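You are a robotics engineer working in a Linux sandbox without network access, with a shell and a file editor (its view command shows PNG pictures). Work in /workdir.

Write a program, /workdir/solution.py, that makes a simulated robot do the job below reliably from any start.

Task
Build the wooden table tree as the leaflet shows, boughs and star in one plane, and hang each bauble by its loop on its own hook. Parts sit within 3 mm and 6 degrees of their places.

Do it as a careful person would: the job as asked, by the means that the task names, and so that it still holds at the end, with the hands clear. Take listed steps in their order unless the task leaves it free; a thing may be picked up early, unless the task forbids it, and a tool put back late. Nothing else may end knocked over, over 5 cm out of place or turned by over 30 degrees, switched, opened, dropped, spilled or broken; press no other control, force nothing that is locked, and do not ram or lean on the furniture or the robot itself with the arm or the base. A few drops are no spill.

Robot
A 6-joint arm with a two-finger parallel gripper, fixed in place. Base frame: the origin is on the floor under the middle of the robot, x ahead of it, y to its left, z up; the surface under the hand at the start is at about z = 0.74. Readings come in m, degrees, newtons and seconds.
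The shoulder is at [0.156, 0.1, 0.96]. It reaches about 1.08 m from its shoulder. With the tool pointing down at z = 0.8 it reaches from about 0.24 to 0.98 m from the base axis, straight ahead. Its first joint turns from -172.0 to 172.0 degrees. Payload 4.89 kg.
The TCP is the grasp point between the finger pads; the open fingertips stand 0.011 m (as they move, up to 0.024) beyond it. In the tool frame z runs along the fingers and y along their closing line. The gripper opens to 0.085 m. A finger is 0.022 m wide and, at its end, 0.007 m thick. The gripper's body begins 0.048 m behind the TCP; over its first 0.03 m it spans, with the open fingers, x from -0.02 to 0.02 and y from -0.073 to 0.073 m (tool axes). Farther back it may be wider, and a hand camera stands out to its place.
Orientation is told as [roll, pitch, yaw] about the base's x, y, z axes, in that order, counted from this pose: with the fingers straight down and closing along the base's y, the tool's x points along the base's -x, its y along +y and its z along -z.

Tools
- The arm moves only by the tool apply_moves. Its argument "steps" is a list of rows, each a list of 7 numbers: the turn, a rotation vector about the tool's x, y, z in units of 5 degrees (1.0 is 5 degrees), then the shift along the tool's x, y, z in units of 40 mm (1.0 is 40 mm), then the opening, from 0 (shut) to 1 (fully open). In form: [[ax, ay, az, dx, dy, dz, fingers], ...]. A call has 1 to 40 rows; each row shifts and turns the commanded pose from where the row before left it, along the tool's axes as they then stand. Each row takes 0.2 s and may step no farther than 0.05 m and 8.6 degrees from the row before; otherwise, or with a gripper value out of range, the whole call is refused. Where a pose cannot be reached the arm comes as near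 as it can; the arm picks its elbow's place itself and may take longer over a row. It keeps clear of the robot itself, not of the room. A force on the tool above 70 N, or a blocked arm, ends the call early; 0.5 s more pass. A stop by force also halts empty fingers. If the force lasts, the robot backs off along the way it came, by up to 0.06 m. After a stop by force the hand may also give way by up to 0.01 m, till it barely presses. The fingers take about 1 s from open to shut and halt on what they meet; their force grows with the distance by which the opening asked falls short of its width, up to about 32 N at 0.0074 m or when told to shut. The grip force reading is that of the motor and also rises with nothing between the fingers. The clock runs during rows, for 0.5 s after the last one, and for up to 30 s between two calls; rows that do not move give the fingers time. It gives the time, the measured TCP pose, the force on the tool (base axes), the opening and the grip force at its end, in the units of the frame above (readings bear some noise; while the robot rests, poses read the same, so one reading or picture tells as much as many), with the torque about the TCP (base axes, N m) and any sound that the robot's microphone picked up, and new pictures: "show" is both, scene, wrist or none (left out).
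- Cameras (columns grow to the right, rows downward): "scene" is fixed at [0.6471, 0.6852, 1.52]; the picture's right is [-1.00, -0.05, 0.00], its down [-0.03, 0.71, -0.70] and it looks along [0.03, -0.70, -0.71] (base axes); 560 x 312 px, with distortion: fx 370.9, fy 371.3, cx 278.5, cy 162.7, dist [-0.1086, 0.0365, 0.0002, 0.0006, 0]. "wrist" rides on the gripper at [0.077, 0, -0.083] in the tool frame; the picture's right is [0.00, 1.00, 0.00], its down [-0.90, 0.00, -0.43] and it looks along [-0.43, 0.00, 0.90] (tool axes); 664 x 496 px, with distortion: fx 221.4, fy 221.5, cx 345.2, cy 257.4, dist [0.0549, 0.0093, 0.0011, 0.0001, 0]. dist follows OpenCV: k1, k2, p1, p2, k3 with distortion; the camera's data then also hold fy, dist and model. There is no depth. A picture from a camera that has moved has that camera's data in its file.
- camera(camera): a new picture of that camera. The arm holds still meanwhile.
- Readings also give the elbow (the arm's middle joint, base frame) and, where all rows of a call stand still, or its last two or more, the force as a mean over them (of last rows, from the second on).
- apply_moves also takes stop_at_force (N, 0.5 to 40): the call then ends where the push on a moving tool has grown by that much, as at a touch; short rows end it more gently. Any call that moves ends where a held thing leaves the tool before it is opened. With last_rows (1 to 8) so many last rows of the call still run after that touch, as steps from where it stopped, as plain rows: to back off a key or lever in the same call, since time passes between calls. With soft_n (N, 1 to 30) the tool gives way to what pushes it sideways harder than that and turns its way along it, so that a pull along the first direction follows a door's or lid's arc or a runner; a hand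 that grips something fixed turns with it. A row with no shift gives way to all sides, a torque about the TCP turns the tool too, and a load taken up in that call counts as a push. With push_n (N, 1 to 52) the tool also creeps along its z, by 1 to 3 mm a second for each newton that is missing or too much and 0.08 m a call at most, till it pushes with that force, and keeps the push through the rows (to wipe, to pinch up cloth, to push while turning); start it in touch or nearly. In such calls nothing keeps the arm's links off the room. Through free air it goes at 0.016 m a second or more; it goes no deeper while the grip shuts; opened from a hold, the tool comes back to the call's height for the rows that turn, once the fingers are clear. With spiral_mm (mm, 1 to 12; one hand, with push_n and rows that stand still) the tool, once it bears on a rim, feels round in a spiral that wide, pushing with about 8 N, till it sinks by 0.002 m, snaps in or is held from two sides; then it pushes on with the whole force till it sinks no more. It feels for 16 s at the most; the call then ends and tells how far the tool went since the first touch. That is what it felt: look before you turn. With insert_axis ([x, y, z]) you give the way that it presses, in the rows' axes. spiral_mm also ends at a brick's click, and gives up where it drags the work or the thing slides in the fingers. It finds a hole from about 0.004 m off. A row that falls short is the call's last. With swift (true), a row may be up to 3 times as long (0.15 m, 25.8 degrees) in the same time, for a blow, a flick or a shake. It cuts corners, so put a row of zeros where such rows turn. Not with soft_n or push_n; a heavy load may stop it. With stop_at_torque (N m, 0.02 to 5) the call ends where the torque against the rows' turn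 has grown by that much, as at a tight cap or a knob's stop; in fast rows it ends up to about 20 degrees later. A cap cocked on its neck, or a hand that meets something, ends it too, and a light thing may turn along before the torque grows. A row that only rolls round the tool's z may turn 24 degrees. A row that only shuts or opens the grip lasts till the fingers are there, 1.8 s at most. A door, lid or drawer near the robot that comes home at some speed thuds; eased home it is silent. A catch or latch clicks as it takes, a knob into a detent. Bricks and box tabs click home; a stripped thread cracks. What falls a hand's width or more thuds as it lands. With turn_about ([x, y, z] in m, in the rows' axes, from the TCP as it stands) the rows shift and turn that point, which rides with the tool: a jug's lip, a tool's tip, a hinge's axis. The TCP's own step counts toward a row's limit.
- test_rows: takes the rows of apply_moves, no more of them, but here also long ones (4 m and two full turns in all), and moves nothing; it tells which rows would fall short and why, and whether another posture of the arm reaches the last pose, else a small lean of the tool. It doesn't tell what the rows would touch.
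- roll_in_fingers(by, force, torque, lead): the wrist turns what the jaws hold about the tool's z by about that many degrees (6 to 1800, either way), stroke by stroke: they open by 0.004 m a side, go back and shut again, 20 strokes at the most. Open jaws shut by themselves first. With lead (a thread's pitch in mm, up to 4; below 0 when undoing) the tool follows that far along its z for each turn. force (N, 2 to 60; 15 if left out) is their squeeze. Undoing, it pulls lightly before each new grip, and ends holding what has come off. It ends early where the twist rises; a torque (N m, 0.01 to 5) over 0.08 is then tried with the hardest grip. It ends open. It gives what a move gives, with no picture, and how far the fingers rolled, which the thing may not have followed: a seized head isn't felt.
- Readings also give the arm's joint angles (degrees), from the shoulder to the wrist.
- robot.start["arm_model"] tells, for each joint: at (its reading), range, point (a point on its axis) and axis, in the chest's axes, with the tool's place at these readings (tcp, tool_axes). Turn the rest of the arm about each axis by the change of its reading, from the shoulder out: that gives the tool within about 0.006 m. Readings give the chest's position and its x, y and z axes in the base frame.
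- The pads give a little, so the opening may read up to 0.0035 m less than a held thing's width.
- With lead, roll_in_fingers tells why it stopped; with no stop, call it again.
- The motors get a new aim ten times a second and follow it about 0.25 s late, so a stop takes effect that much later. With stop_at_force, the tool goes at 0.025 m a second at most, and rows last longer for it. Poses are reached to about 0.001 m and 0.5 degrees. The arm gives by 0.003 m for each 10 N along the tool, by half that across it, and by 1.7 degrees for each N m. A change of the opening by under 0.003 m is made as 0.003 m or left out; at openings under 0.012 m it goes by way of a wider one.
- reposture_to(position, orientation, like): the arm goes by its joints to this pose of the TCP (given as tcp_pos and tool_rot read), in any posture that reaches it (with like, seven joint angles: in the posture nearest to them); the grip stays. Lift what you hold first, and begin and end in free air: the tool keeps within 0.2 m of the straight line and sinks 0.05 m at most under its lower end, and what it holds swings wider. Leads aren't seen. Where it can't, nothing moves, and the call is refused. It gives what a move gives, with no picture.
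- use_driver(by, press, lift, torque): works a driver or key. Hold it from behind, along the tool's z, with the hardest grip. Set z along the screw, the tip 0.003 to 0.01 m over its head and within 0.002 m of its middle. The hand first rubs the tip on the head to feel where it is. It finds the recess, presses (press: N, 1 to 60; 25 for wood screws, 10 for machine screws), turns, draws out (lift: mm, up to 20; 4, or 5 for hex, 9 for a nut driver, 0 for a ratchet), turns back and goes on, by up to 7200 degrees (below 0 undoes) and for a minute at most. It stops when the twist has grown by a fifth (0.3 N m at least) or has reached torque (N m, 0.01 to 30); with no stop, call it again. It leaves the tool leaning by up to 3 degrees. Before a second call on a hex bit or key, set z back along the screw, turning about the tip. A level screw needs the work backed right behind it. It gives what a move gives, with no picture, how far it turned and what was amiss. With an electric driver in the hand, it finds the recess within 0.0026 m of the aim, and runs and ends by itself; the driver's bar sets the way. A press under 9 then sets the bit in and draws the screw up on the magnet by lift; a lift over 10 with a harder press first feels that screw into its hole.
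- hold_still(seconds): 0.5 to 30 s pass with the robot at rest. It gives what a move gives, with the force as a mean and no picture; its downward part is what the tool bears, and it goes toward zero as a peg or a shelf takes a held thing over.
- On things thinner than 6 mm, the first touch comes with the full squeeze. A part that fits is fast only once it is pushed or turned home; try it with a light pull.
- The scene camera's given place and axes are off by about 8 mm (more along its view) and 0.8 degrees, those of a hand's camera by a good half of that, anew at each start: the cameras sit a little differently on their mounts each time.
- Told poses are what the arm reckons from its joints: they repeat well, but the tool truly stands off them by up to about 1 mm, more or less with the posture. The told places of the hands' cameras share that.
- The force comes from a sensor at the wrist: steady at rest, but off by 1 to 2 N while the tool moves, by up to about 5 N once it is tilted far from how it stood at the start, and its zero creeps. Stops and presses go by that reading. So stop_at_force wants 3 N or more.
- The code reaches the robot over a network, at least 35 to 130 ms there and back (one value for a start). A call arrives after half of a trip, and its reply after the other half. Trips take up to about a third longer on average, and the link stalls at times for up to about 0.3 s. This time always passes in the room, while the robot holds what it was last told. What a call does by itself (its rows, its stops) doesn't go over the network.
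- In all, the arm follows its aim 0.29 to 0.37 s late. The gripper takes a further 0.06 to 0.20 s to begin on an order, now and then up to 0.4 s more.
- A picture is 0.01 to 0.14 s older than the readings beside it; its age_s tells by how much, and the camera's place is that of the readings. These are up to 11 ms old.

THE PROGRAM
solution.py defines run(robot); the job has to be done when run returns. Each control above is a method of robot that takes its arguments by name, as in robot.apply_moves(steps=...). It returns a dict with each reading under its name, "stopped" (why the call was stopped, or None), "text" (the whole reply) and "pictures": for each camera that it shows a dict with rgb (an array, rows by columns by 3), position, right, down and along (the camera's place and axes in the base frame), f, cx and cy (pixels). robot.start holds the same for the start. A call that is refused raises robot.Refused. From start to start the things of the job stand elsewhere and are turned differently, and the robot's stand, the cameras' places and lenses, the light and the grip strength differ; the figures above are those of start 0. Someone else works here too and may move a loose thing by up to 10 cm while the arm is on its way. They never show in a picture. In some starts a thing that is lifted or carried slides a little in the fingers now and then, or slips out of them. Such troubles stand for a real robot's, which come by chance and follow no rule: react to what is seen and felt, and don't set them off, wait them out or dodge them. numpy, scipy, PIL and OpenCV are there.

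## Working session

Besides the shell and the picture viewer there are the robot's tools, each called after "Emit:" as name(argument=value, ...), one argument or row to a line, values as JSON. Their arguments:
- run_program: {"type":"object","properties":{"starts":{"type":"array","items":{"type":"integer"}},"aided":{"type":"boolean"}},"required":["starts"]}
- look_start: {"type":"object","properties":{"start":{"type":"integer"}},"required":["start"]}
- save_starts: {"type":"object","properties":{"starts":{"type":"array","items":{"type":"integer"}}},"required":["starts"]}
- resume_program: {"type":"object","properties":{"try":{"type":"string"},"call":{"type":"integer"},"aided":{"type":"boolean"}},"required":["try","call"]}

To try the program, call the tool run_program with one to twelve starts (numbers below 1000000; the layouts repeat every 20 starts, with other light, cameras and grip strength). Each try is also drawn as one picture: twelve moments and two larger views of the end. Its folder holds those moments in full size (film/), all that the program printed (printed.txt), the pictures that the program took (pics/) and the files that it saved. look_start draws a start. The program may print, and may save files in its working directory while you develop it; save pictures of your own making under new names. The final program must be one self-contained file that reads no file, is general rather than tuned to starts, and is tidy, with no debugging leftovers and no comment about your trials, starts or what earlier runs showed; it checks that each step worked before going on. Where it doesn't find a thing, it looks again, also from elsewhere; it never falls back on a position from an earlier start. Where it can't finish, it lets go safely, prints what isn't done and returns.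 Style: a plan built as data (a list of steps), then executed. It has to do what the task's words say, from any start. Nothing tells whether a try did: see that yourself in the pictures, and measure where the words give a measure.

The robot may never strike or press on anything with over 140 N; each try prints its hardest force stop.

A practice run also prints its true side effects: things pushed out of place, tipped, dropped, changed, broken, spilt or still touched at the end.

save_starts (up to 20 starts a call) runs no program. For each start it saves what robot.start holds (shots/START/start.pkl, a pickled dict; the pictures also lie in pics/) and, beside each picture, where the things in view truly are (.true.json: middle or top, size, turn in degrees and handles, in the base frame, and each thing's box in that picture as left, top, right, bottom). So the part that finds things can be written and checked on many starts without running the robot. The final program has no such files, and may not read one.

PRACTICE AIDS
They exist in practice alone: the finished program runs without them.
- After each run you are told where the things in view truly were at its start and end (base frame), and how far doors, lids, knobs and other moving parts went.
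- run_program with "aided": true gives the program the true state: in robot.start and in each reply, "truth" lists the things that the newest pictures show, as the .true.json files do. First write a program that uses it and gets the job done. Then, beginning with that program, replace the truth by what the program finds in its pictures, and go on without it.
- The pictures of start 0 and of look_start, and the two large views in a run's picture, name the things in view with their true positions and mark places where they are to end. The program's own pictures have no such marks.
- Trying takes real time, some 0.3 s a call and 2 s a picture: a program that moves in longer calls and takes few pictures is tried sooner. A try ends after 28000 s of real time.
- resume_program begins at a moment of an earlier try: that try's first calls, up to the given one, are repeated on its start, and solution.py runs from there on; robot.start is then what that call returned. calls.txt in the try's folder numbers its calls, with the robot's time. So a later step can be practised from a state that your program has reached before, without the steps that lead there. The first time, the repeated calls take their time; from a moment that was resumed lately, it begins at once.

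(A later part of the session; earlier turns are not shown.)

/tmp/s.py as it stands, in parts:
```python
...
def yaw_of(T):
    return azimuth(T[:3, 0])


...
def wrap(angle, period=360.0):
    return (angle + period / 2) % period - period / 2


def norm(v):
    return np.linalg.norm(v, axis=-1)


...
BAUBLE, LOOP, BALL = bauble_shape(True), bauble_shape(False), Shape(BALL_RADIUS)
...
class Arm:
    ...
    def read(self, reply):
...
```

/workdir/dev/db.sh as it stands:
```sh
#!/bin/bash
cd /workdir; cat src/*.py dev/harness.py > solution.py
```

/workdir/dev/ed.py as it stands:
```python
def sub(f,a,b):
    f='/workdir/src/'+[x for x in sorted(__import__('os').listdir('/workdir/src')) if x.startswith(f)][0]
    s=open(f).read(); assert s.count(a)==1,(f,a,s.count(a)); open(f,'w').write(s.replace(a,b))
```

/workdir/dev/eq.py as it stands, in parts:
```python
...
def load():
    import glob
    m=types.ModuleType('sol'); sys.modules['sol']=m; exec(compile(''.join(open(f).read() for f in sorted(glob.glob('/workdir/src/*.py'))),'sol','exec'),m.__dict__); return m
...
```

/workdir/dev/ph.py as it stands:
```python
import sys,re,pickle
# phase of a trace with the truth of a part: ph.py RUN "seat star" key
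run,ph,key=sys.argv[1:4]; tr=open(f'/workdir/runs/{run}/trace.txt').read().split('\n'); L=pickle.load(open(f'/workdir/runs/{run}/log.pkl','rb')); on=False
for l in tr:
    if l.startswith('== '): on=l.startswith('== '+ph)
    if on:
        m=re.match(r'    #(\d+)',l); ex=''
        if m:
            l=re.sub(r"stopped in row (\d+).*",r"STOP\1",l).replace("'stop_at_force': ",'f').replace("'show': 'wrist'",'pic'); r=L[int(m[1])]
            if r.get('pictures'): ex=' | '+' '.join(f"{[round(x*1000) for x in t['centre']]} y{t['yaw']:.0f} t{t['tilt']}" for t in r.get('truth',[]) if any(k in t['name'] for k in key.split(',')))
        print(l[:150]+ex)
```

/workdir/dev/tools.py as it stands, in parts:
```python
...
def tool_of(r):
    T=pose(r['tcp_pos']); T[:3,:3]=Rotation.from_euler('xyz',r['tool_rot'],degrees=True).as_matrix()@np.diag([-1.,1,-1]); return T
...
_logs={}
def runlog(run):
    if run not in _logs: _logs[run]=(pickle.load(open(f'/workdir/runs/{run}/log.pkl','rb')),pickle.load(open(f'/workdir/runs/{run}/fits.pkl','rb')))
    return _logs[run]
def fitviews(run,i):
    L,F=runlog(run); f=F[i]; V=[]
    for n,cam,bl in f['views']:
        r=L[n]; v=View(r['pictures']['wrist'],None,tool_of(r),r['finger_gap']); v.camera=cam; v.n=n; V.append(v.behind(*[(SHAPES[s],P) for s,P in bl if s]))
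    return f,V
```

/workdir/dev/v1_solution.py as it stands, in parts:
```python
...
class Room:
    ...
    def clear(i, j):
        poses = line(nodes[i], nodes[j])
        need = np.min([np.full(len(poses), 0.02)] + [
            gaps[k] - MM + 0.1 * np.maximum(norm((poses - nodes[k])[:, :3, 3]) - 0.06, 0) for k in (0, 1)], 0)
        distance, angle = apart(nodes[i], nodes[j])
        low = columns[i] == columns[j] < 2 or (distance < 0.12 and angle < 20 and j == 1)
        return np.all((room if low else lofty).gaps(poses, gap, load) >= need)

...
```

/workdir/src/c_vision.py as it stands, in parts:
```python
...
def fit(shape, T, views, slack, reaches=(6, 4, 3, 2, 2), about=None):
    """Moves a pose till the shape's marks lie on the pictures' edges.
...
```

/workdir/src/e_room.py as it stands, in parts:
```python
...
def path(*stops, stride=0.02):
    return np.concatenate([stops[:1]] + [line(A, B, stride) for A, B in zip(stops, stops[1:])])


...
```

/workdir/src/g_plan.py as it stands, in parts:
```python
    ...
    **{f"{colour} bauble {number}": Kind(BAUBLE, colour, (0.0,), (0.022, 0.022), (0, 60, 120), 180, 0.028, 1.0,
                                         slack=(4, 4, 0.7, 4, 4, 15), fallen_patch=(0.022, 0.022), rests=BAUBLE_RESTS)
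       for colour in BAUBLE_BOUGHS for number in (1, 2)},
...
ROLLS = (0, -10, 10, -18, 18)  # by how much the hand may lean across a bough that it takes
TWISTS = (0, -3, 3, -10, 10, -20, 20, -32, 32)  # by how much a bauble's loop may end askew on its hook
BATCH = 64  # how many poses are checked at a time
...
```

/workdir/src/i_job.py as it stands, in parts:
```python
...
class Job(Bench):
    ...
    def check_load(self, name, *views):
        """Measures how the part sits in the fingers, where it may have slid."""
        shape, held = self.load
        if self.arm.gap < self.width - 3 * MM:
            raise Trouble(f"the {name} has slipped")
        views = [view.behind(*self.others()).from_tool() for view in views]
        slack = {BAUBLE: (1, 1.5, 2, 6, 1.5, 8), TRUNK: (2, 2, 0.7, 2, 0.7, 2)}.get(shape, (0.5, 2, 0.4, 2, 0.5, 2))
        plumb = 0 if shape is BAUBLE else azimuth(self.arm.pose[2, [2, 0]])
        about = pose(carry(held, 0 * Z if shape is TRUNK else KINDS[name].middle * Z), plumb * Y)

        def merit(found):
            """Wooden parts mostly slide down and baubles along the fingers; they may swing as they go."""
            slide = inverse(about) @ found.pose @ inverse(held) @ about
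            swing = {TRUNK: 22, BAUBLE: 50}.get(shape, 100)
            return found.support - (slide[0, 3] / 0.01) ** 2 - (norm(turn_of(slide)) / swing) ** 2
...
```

```bash
cd /workdir && python3 dev/t66.py 038; python3 dev/ph.py 038_start155 "hang silver bauble 2" silver | cut -c1-230; python3 dev/ph.py 038_start155 "hang red bauble" red | cut -c1-230; cat runs/037_start165/calls.txt | sed -n '112,135p'
```

```text
18 twist pct [1.   2.75 3.6  5.15 6.  ] tilt [1.  2.9 5. ]
('038_start155', 'red', '2', 0.27, array([-0.,  8.,  0.]), 4.0, 9, 6.0, 6.0, 1)
roll 0 14 rms twist 1.6
roll 8 2 rms twist 4.3
roll 16 1 rms twist 5.0
roll 24 1 rms twist 3.0
== hang silver bauble 2 after #152
  way hang silver bauble 2 cost 0.27 lean 30 grip [ 5.85 -0.17 18.27] att [ -0.   -12.56 179.56] 0.0s
    #153 t=464.0 40r  [ 714.8 -124.1 1030. ] F[-0.9, 0.4, -0.1] gap 0.0275   
    #154 t=466.6 5r {pic} [675.  -93.9 968. ] F[0.1, 0.5, 0.3] gap 0.0275    | [491, -240, 875] y-123 t5 [675, -98, 964] y57 t1
    #155 t=469.0 8r {pic} [551.2 -12.8 948.3] F[0.1, -0.1, 0.0] gap 0.0275    | [491, -240, 875] y-123 t5 [551, -17, 943] y56 t1
  fit106 BAUBLE v2 sup 0.23 moved [ 0.01  0.6  -0.65] [3.51 0.03 0.02] -> [ 4.28 -0.6  19.35] yaw -0.41 up [-28.25   3.1 ]
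  fit107 BALL v2 sup 0.34 moved [-0.25 -0.11 -0.62] [0. 0. 0.] -> [ 4.04  0.11 27.44] yaw -0.39 up [-28.33  -0.41]
  fit108 BAUBLE v2 sup 0.35 moved [-0.05 -0.9  -0.79] [-4.57 -0.01 -0.19] -> [ 4.39  1.02 28.14] yaw -0.17 up [-28.25  -4.97]
!! hang: the silver bauble 2 does not sit in the fingers as it should
    #156 t=470.7 3r  [551.2 -12.7 948.3] F[-0.2, -0.2, 0.1] gap 0.0275   
  way hang silver bauble 2 cost 0.27 lean 30 grip [ 5.85 -0.17 18.27] att [ -0.   -12.56 179.56] 0.0s
== hang silver bauble 2 after #156
  way hang silver bauble 2 cost 0.27 lean 30 grip [ 5.85 -0.17 18.27] att [ -0.   -12.56 179.56] 0.0s
    #157 t=473.1 8r {pic} [675.6 -94.6 968.9] F[-0.3, 0.2, 0.2] gap 0.0275    | [491, -240, 875] y-123 t5 [676, -99, 964] y56 t1
    #158 t=475.5 8r {pic} [550.6 -13.5 948.5] F[-0.4, 0.0, -0.1] gap 0.0275    | [491, -240, 875] y-123 t5 [551, -18, 944] y56 t1
  fit109 BAUBLE v2 sup 0.24 moved [ 0.12  0.32 -0.42] [3.12 0.01 0.39] -> [ 4.26 -0.32 19.09] yaw -0.84 up [-28.26   2.71]
  fit110 BALL v2 sup 0.67 moved [ 0.45 -0.4   0.94] [0. 0. 0.] -> [ 3.88  0.39 14.74] yaw -0.39 up [-28.33  -0.41]
  fit111 BAUBLE v2 sup 0.70 moved [0.28 0.02 0.19] [-5.25 -0.13  0.15] -> [ 4.03  0.41 14.43] yaw -0.52 up [-28.11   8.31]
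  load SLID [ 2.22 -0.45  3.73] [ 8.75 -0.15  0.13]
  fit112 medium bough v2 sup 0.87 moved [ 0.74 -0.33 -0.08] [-0.01 -0.55 -0.12] -> [ 541.79 -162.57  892.24] yaw -122.83 up [0.03 0.33]
  way hang silver bauble 2 cost 0.07 lean 31 grip [ 3.68  2.49 14.32] att [  0.   0. 180.] 0.0s
    #159 t=478.6 9r {pic} [609.5 -53.6 893.2] F[-0.4, 0.5, 0.3] gap 0.0275    | [491, -240, 875] y-123 t5 [609, -58, 889] y57 t0
  fit113 BAUBLE v1 sup 0.68 moved [ 0.21 -0.14  0.38] [-0.02 -0.07  0.54] -> [ 4.04  0.6  14.02] yaw -1.13 up [-28.17   8.3 ]
  fit114 BALL v1 sup 0.69 moved [ 0.12 -0.1   0.28] [ 0. -0.  0.] -> [ 4.01  0.55 14.15] yaw -0.52 up [-28.11   8.31]
  fit115 BAUBLE v1 sup 0.69 moved [ 0.16 -0.03  0.11] [ 0.03 -0.05  0.55] -> [ 4.09  0.59 13.97] yaw -1.14 up [-28.15   8.35]
  load  [ 0.21 -0.14  0.38] [-0.02 -0.07  0.54]
    #160 t=482.5 15r {f3.5, pic} [590.4 -82.1 885.6] F[-0.3, 0.3, 0.2] gap 0.0275    | [491, -240, 875] y-123 t5 [590, -86, 881] y56 t0
  fit116 BAUBLE v1 sup 0.59 moved [ 0.04  0.37 -0.42] [0.06 0.   0.11] -> [ 4.25  0.18 14.32] yaw -1.26 up [-28.16   8.36]
  fit117 BALL v1 sup 0.69 moved [0.55 0.62 1.04] [ 0.  0. -0.] -> [ 3.95  0.13 14.77] yaw -1.13 up [-28.17   8.3 ]
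  fit118 BAUBLE v1 sup 0.67 moved [0.09 0.04 0.06] [0.13 0.02 0.19] -> [ 4.    0.1  14.68] yaw -1.36 up [-28.14   8.42]
  load  [ 0.04  0.37 -0.42] [0.06 0.   0.11]
    #161 t=484.0 3r {f3.5} [591.3 -82.9 881.7] F[-0.4, 0.7, 0.4] gap 0.0275   
== hang red bauble 1 after #115
  way hang red bauble 1 cost 0.05 lean 31 grip [ 5.51  0.18 18.72] att [0. 0. 0.] 0.0s
    #116 t=337.3 4r {pic} [ 391.5 -257.4  893.9] F[-0.9, -1.1, 0.4] gap 0.0275    | [393, -253, 886] y-124 t6 [358, -321, 785] y-135 t0
    #117 t=339.8 8r {pic} [ 518.2 -337.4  894. ] F[-1.1, -0.8, 0.4] gap 0.0275    | [520, -333, 886] y-124 t6 [358, -321, 785] y-135 t0
  fit64 BAUBLE v2 sup 0.75 moved [-0.05  0.62  1.64] [ 5.37 -0.02  0.52] -> [ 3.93 -0.6  17.52] yaw -0.17 up [-29.1   5.8]
  fit65 BALL v2 sup 0.76 moved [0.34 0.51 1.73] [ 0.  0. -0.] -> [ 4.21 -0.5  17.25] yaw 0.43 up [-29.23   0.45]
  fit66 BAUBLE v2 sup 0.73 moved [-0.2   0.13 -0.01] [-1.47  0.07  0.08] -> [ 4.04 -0.62 17.35] yaw 0.34 up [-29.04   5.96]
  load  [-0.05  0.62  1.64] [ 5.37 -0.02  0.52]
  fit67 long bough v2 sup 0.90 moved [-0.3   0.59  0.24] [-0.41  0.09  0.04] -> [ 542.77 -162.4   828.16] yaw -122.81 up [-0.21  0.11]
  way hang red bauble 1 cost 0.05 lean 31 grip [ 5.57  1.11 17.05] att [0. 0. 0.] 0.0s
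    #118 t=343.1 10r {pic} [ 456.3 -298.4  832.9] F[-1.2, -0.9, 1.3] gap 0.0275    | [457, -294, 825] y-125 t0 [358, -321, 785] y-135 t0
  fit68 BAUBLE v1 sup 0.72 moved [ 0.25 -0.11 -0.11] [-0.24 -0.07 -0.47] -> [ 4.21 -0.5  17.5 ] yaw 0.38 up [-29.17   5.57]
  fit69 BALL v1 sup 0.78 moved [ 0.18 -0.11 -0.14] [ 0.  0. -0.] -> [ 4.16 -0.51 17.56] yaw -0.17 up [-29.1   5.8]
  fit70 BAUBLE v1 sup 0.73 moved [0.15 0.01 0.03] [-3.18  0.05  0.23] -> [ 4.28 -0.51 17.45] yaw -0.45 up [-28.79   9.59]
  load  [ 0.25 -0.11 -0.11] [-0.24 -0.07 -0.47]
    #119 t=347.1 15r {f3.5, pic} [ 474.6 -271.2  825. ] F[-1.7, -1.3, 0.4] gap 0.0275    | [476, -267, 818] y-124 t1 [358, -321, 785] y-135 t0
  fit71 BAUBLE v1 sup 0.67 moved [-0.27  0.33  0.47] [-0.16  0.01  0.22] -> [ 3.72 -0.79 17.21] yaw 0.12 up [-29.17   5.4 ]
  fit72 BALL v1 sup 0.71 moved [0.01 0.31 0.56] [-0. -0.  0.] -> [ 3.92 -0.76 17.  ] yaw 0.38 up [-29.17   5.57]
  fit73 BAUBLE v1 sup 0.67 moved [-0.23  0.05 -0.05] [-0.1   0.02  0.21] -> [ 3.75 -0.81 17.15] yaw 0.13 up [-29.16   5.47]
  load  [-0.27  0.33  0.47] [-0.16  0.01  0.22]
    #120 t=348.6 3r {f3.5} [ 473.9 -270.3  819.9] F[-1.1, -1.3, 0.7] gap 0.0275   
== hang red bauble 2 after #127
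  way hang red bauble 2 cost 0.27 lean 30 grip [-5.79 -0.21 18.53] att [8. 0. 0.] 0.0s
    #128 t=381.5 28r {pic} [695.6 -66.6 906.1] F[0.0, 0.0, 0.4] gap 0.0281    | [474, -267, 810] y-124 t2 [694, -72, 898] y-119 t6
    #129 t=383.9 8r {pic} [566.6  10.1 882.7] F[0.0, -0.2, 0.2] gap 0.0281    | [474, -267, 810] y-124 t2 [565, 5, 875] y-118 t6
  fit78 BAUBLE v2 sup 0.69 moved [0.02 0.24 0.41] [-2.19  0.12 -0.44] -> [ 4.07  0.24 18.59] yaw -177.23 up [-28.94   2.23]
  fit79 BALL v2 sup 0.93 moved [-0.01  0.24  0.41] [ 0. -0. -0.] -> [ 4.09  0.25 18.58] yaw -177.75 up [-28.78   0.04]
  fit80 BAUBLE v2 sup 0.78 moved [-0.04 -0.    0.05] [ 3.74  0.31 -0.03] -> [ 4.11  0.25 18.51] yaw -177.68 up [-29.1    3.28]
  load  [0.02 0.24 0.41] [-2.19  0.12 -0.44]
  fit81 long bough v2 sup 0.91 moved [ 0.93 -0.81  0.03] [-0.52 -0.23 -0.06] -> [ 541.58 -162.75  828.18] yaw -122.87 up [0.35 0.03]
  way hang red bauble 2 cost 0.27 lean 30 grip [-5.84 -1.19 18.08] att [8. 0. 0.] 0.0s
    #130 t=387.2 10r {pic} [629.6 -26.4 833.3] F[-0.4, 0.6, 0.5] gap 0.0281    | [474, -267, 810] y-124 t2 [629, -32, 825] y-118 t8
  fit82 BAUBLE v1 sup 0.77 moved [0.87 0.22 0.09] [-1.08 -0.12  0.32] -> [ 3.27  0.43 18.97] yaw -177.61 up [-28.85   3.31]
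  fit83 BALL v1 sup 0.69 moved [-0.62  0.16  0.86] [-0. -0. -0.] -> [ 4.17  0.47 19.55] yaw -177.23 up [-28.94   2.23]
  fit84 BAUBLE v1 sup 0.79 moved [ 0.78 -0.05  0.83] [-1.07 -0.03  0.4 ] -> [ 3.07  0.41 19.22] yaw -177.69 up [-28.92   3.3 ]
  load  [0.87 0.22 0.09] [-1.08 -0.12  0.32]
    #131 t=391.1 15r {f3.5, pic} [611.2 -53.6 824.6] F[0.3, 0.4, 0.3] gap 0.0281    | [474, -267, 810] y-124 t2 [610, -60, 816] y-119 t9
  fit85 BAUBLE v1 sup 0.85 moved [-0.2   0.06 -0.21] [0.43 0.24 0.24] -> [ 3.55  0.48 19.05] yaw -177.87 up [-29.05   2.87]
  fit86 BALL v1 sup 0.81 moved [ 0.12  0.04 -0.4 ] [ 0. -0. -0.] -> [ 3.37  0.44 19.37] yaw -177.61 up [-28.85   3.31]
  fit87 BAUBLE v1 sup 0.84 moved [-0.19  0.02  0.14] [0.43 0.25 0.24] -> [ 3.46  0.48 19.16] yaw -177.87 up [-29.06   2.87]
  load  [-0.2   0.06 -0.21] [0.43 0.24 0.24]
    #132 t=392.5 2r {f3.5} [610.9 -54.7 820.3] F[0.0, 0.6, 0.1] gap 0.0281   
112 315.0 s apply_moves
113 319.6 s apply_moves
114 327.1 s apply_moves
115 328.7 s apply_moves
116 332.4 s apply_moves
117 334.2 s apply_moves
118 336.1 s apply_moves
119 342.4 s apply_moves
120 345.7 s apply_moves
121 350.7 s apply_moves
122 354.6 s apply_moves
123 356.1 s apply_moves
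124 357.6 s apply_moves
125 359.9 s apply_moves
126 368.9 s apply_moves
127 370.5 s apply_moves
128 374.2 s apply_moves
129 376.1 s apply_moves
130 378.0 s apply_moves
131 382.8 s apply_moves
132 385.4 s apply_moves
133 388.6 s apply_moves
134 392.5 s apply_moves
135 393.9 s apply_moves
```

```bash
cd /workdir && python3 dev/ph.py 038_start155 "take red bauble 2" red | cut -c1-230; cat > dev/t73.py <<'E'
exec(open('/workdir/dev/tools.py').read())
import re
R=[]
for run in sorted(os.path.basename(p) for p in glob.glob('/workdir/runs/0*_start*') if os.path.basename(p)[:3] in sys.argv[1:]):
    L,F=runlog(run); tr=open(f'/workdir/runs/{run}/trace.txt').read()
    for m in re.finditer(r'== take (\w+) bauble (\d) after #(\d+)\n(.*?)== hang .*?\n(.*?)== (let_go|hang|take)',tr,re.S):
        fs=[int(x) for x in re.findall(r'fit(\d+) BAUBLE',m[4])]; hs=[int(x) for x in re.findall(r'fit(\d+) BAUBLE',m[5])]
        if not fs or not hs: continue
        f0,f=F[fs[0]],F[fs[-1]]; r=L[f['views'][-1][0]]
        near=lambda r,p:[t for t in r.get('truth',[]) if 'looped' in t['name'] and norm(np.array(t['centre'])-p)<.025]
        t=near(r,f['pose'][:3,3])
        if not t: continue
        t=t[0]; row=[wrap(yaw_of(f0['T'])-t['yaw'],180),wrap(yaw_of(f['pose'])-t['yaw'],180)]
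        h=F[hs[0]]; r=L[h['views'][-1][0]]; W=tool_of(r)@h['T']; t=near(r,W[:3,3])
        if not t: continue
        ya=lambda W:Rotation.from_matrix(W[:3,:3]).as_euler('ZYX',degrees=True)[0]
        row+=[wrap(ya(W)-t[0]['yaw'],180),wrap(ya(tool_of(r)@h['pose'])-t[0]['yaw'],180),r['finger_gap']*1000,t[0]['tilt']]
        R.append((run,m[1],m[2],np.array(row)))
    _logs.clear()
A=np.array([r[3] for r in R]); print(len(A),'prior, board fit, held prior, held fit'); print(np.percentile(np.abs(A),(50,75,90,95,100),axis=0))
for r in R:
    if np.abs(r[3][:4]).max()>3.5: print(r)
E
python3 dev/t73.py 035 036 038
```

```text
== take red bauble 2 after #122
  way hang red bauble 2 cost 0.46 lean 30 grip [-4.89 -0.   18.03] att [8. 0. 0.] 0.2s
    #123 t=361.5 38r {pic} [ 330.7 -286.3  844.8] F[-0.4, 0.1, -0.4] gap 0.0423    | [474, -267, 810] y-124 t2 [358, -321, 785] y-135 t0
    #124 t=363.1 4r {pic} [ 362.3 -317.2  843.7] F[-0.6, 0.6, -0.5] gap 0.0423    | [474, -267, 810] y-124 t2 [358, -321, 785] y-135 t0
  fit75 BAUBLE v2 sup 0.74 moved [ 0.89 -0.28 -0.39] [ 0.1  -0.06 -3.1 ] -> [ 358.19 -321.05  775.61] yaw -138.10 up [-0.03  0.11]
    #125 t=366.9 15r {f3.5, pic} [ 362.3 -317.1  794.1] F[-0.1, 0.3, 0.5] gap 0.0423    | [474, -267, 810] y-124 t2 [358, -321, 785] y-135 t0
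  fit76 BAUBLE v1 sup 0.80 moved [ 0.87 -0.2  -0.21] [-0.47  1.2  -1.26] -> [ 357.41 -321.48  775.4 ] yaw -139.36 up [-0.62 -1.03]
  fit77 BAUBLE v3 sup 0.73 moved [ 0.05 -0.1  -0.06] [-0.15  0.21 -1.64] -> [ 358.09 -321.01  775.56] yaw -139.74 up [-0.09 -0.14]
    #126 t=368.8 2r  [ 362.3 -317.1  794.1] F[-0.1, 0.3, 0.6] gap 0.0281   
    #127 t=370.8 6r  [ 362.  -317.   844.5] F[-0.7, -0.3, -0.7] gap 0.0281   
164 prior, board fit, held prior, held fit
[[ 0.19  0.85  0.71  0.71 27.7   5.  ]
 [ 0.4   1.28  1.26  1.41 28.    8.  ]
 [ 0.48  1.99  2.14  2.06 28.1  12.  ]
 [ 0.51  2.84  2.92  3.08 28.1  17.55]
 [ 2.93  4.74  4.97  5.62 28.1  35.  ]]
('035_start132', 'silver', '2', array([-0.1 ,  4.31,  4.46,  4.56, 27.5 ,  1.  ]))
('035_start138', 'blue', '1', array([ 0.56,  1.12,  4.42,  3.51, 28.1 ,  2.  ]))
('036_start144', 'blue', '1', array([ 0.43, -3.59, -2.7 , -2.01, 27.7 ,  4.  ]))
('036_start151', 'blue', '1', array([-0.06,  2.87,  4.31,  4.21, 28.  ,  2.  ]))
('036_start153', 'blue', '1', array([-0.17, -0.91, -1.06, -5.62, 27.7 , 12.  ]))
('038_start155', 'red', '2', array([ 0.  , -4.74, -4.97, -5.39, 28.1 ,  6.  ]))
('038_start155', 'blue', '2', array([ 0.  ,  1.2 ,  3.3 ,  3.73, 27.5 ,  7.  ]))
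```

```bash
cd /workdir && ls runs/037_start165/pics | grep png | tr '\n' ' '; cat runs/037_start165/pics/$(ls runs/037_start165/pics | grep json | tail -1); cat dev/mont.py
```

```text
000_scene.png 000_wrist.png 002_wrist.png 003_wrist.png 005_wrist.png 006_wrist.png 008_wrist.png 009_wrist.png 011_wrist.png 012_wrist.png 014_wrist.png 015_wrist.png 017_wrist.png 019_wrist.png 021_wrist.png 022_wrist.png 026_wrist.png 028_wrist.png 031_wrist.png 039_wrist.png 041_wrist.png 043_wrist.png 044_wrist.png 046_wrist.png 048_wrist.png 049_wrist.png 053_wrist.png 055_wrist.png 059_wrist.png 065_wrist.png 070_wrist.png 072_wrist.png 074_wrist.png 075_wrist.png 077_wrist.png 078_wrist.png 080_wrist.png 083_wrist.png 085_wrist.png 088_wrist.png 096_wrist.png 098_wrist.png 099_wrist.png 101_wrist.png 102_wrist.png 103_wrist.png 105_wrist.png 108_wrist.png 109_wrist.png 113_wrist.png 119_wrist.png 121_wrist.png 122_wrist.png 123_wrist.png 125_wrist.png 126_wrist.png 127_wrist.png 131_wrist.png 132_wrist.png 135_wrist.png 141_wrist.png 143_wrist.png 144_wrist.png 145_wrist.png 147_wrist.png 148_wrist.png 149_wrist.png 152_wrist.png 154_wrist.png 155_wrist.png 156_wrist.png 159_wrist.png 160_wrist.png 162_wrist.png 163_wrist.png 166_wrist.png 167_wrist.png 168_wrist.png 170_wrist.png 173_wrist.png 175_wrist.png 177_wrist.png 178_wrist.png 181_wrist.png 182_wrist.png 183_wrist.png 184_wrist.png 188_wrist.png 189_wrist.png 190_wrist.png 191_wrist.png 194_wrist.png 196_wrist.png 197_wrist.png 198_wrist.png 201_wrist.png 203_wrist.png 205_wrist.png 206_wrist.png 209_wrist.png 210_wrist.png 211_wrist.png 212_wrist.png 215_wrist.png 217_wrist.png 218_wrist.png 219_wrist.png 222_wrist.png 223_wrist.png 224_wrist.png 225_wrist.png 229_wrist.png 231_wrist.png 232_wrist.png 233_wrist.png {"position":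 [0.4673, -0.3214, 1.0891], "right": [0.7417, -0.6708, 0.0018], "down": [-0.28, -0.3071, 0.9095], "along": [-0.6095, -0.6751, -0.4156], "f": 221.4, "cx": 345.2, "cy": 257.4, "fy": 221.5, "dist": [0.0549, 0.0093, 0.0011, 0.0001, 0], "model": "radial", "age_s": 0.04}import sys,cv2,numpy as np,glob
# usage: mont.py out cols scale rot files...
out,cols,sc,rot=sys.argv[1],int(sys.argv[2]),float(sys.argv[3]),int(sys.argv[4])
ims=[]
for f in sys.argv[5:]:
    crop=None
    if ':' in f: f,c=f.split(':'); crop=[int(x) for x in c.split(',')]
    im=cv2.imread(f)
    if crop: im=im[crop[1]:crop[3],crop[0]:crop[2]]
    if rot: im=cv2.rotate(im,cv2.ROTATE_180)
    im=cv2.resize(im,None,fx=sc,fy=sc,interpolation=cv2.INTER_CUBIC if sc>1 else cv2.INTER_AREA)
    cv2.putText(im,f.split('/')[-1][:-4],(3,14),0,0.5,(255,255,0),1)
    ims.append(im)
H=max(i.shape[0] for i in ims);W=max(i.shape[1] for i in ims)
ims=[cv2.copyMakeBorder(i,0,H-i.shape[0],0,W-i.shape[1],0) for i in ims]
while len(ims)%cols: ims.append(ims[0]*0)
cv2.imwrite(out,np.vstack([np.hstack(ims[i:i+cols]) for i in range(0,len(ims),cols)]))
```

```bash
cd /workdir && P=runs/037_start165/pics; python3 dev/mont.py v/a.png 3 2 1 $(for n in 143 144 145 147 148 149 152 154 155; do echo $P/${n}_wrist.png:245,110,445,330; done)
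```

```text
(no output)
```

View /workdir/v/a.png

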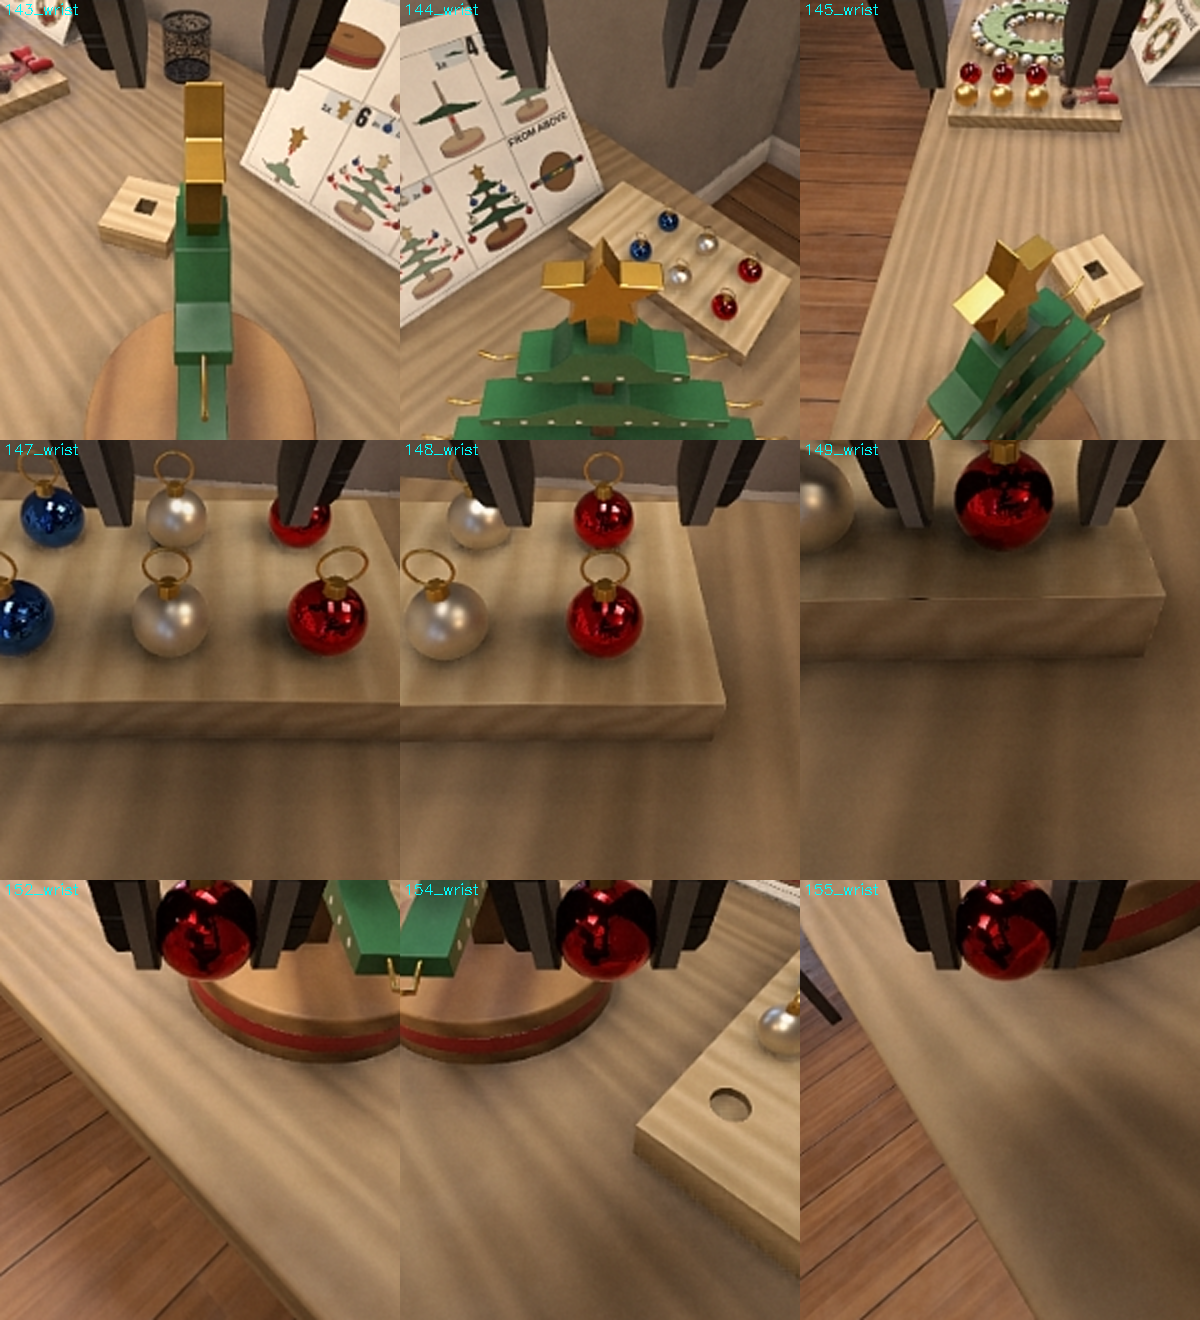

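```bash
cd /workdir && P=runs/037_start165/pics; python3 dev/mont.py v/a.png 3 3 1 $(for n in 149 152 154 155 156 159; do echo $P/${n}_wrist.png:275,270,415,420; done); for n in 149 152 154 155 156 159; do python3 -c "
import json;d=json.load(open('$P/${n}_wrist.json'));print($n,d['position'],d['right'],d['along'])"; done
```

```text
149 [0.2425, -0.474, 0.8455] [0.1087, -0.9941, -0.0016] [-0.7088, -0.0764, -0.7013]
152 [0.1912, -0.2385, 0.9421] [0.6773, 0.7355, -0.0207] [0.5206, -0.499, -0.6927]
154 [0.0898, -0.3509, 0.9454] [0.675, 0.7376, -0.0172] [0.5221, -0.4941, -0.6952]
155 [0.1201, -0.3242, 0.8772] [0.5053, 0.7906, 0.3457] [0.7333, -0.1824, -0.655]
156 [0.1432, -0.3467, 0.8678] [0.4981, 0.7895, 0.3586] [0.7465, -0.18, -0.6406]
159 [0.1146, -0.3536, 0.9166] [0.4955, 0.7898, 0.3613] [0.7431, -0.17, -0.6472]
```

View /workdir/v/a.png

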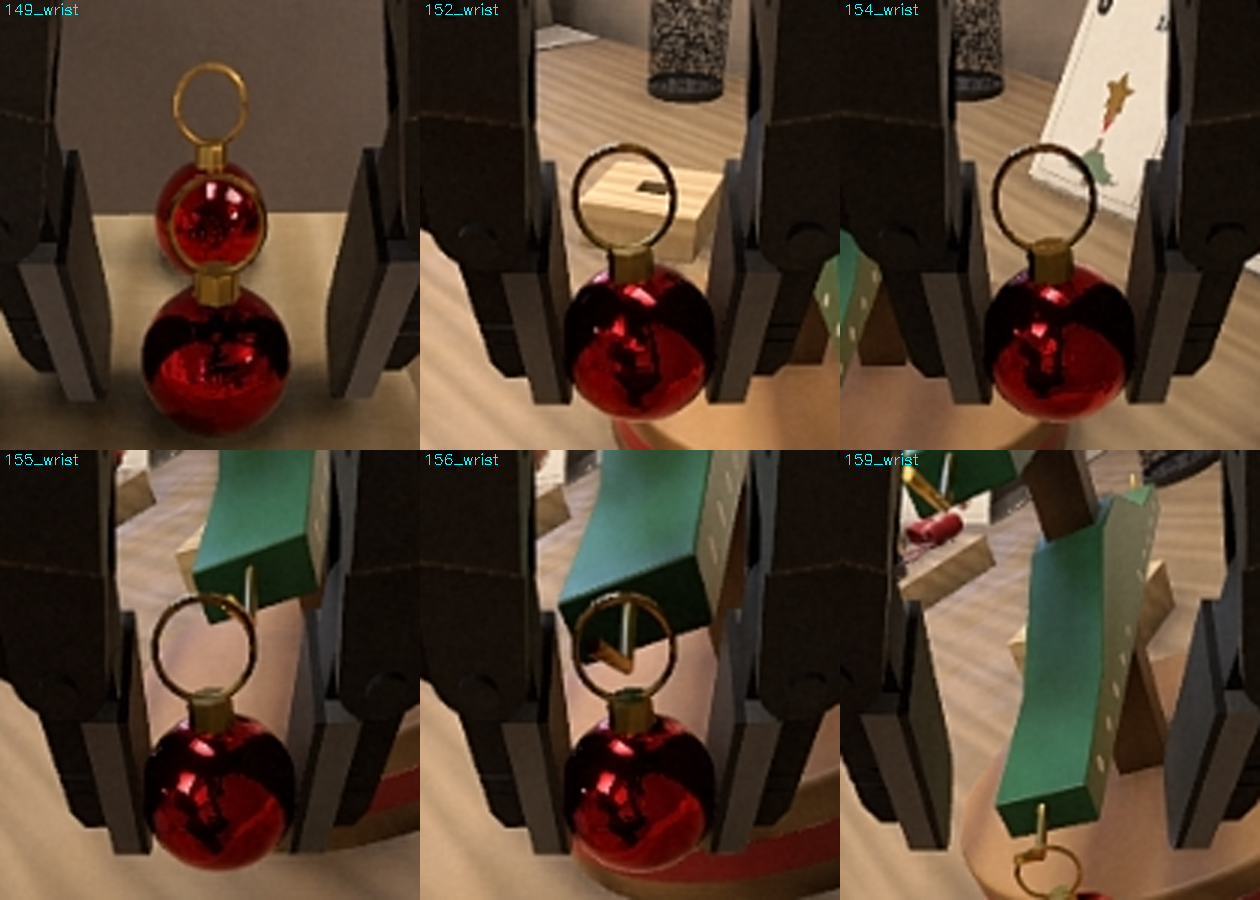

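```bash
cd /workdir && python3 - <<'E'
exec(open('dev/ed.py').read())
sub('g_', "slack=(4, 4, 0.7, 4, 4, 15), fallen_patch", "slack=(4, 4, 0.7, 4, 4, 2), fallen_patch")
sub('g_', "TWISTS = (0, -3, 3, -10, 10,", "TWISTS = (0, -3, 3, -5, 5, -10, 10,")
sub('i_', "BAUBLE: (1, 1.5, 2, 6, 1.5, 8)", "BAUBLE: (1, 1.5, 2, 6, 1.5, 4)")
E
cat > dev/t74.py <<'E'
exec(open('/workdir/dev/tools.py').read())
import re
R=[]
for run in sorted(os.path.basename(p) for p in glob.glob('/workdir/runs/0*_start*') if os.path.basename(p)[:3] in sys.argv[1:]):
    L,F=runlog(run); tr=open(f'/workdir/runs/{run}/trace.txt').read()
    for m in re.finditer(r'== take (\w+) bauble (\d) after #(\d+)\n(.*?)== hang',tr,re.S):
        fs=[int(x) for x in re.findall(r'fit(\d+) BAUBLE',m[4])]
        if len(fs)!=3 or F[fs[0]]['slack'][5]!=15: continue
        f0,V0=fitviews(run,fs[0]); f2,V2=fitviews(run,fs[2]); r=L[f2['views'][-1][0]]
        t=[t for t in r.get('truth',[]) if 'looped' in t['name'] and norm(np.array(t['centre'])-f2['pose'][:3,3])<.025]
        if not t: continue
        row=[]
        for s in (15,2):
            a=fit(BAUBLE,f0['T'],V0,(4,4,.7,4,4,s)); b=fit(BAUBLE,a.pose,V2,(4,4,.7,4,4,s)); row+=[a.support,wrap(yaw_of(b.pose)-t[0]['yaw'],180)]
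        R.append(row)
    _logs.clear()
print(len(R)); print(np.percentile(np.abs(R),(0,5,50,90,100),axis=0))
E
python3 dev/t74.py 036 038
```

```text
90
[[0.67 0.02 0.66 0.  ]
 [0.74 0.18 0.74 0.03]
 [0.84 0.87 0.84 0.27]
 [0.9  2.3  0.9  0.52]
 [0.95 4.74 0.95 0.76]]
```

```bash
cd /workdir && bash dev/db.sh
```

```text
(no output)
```

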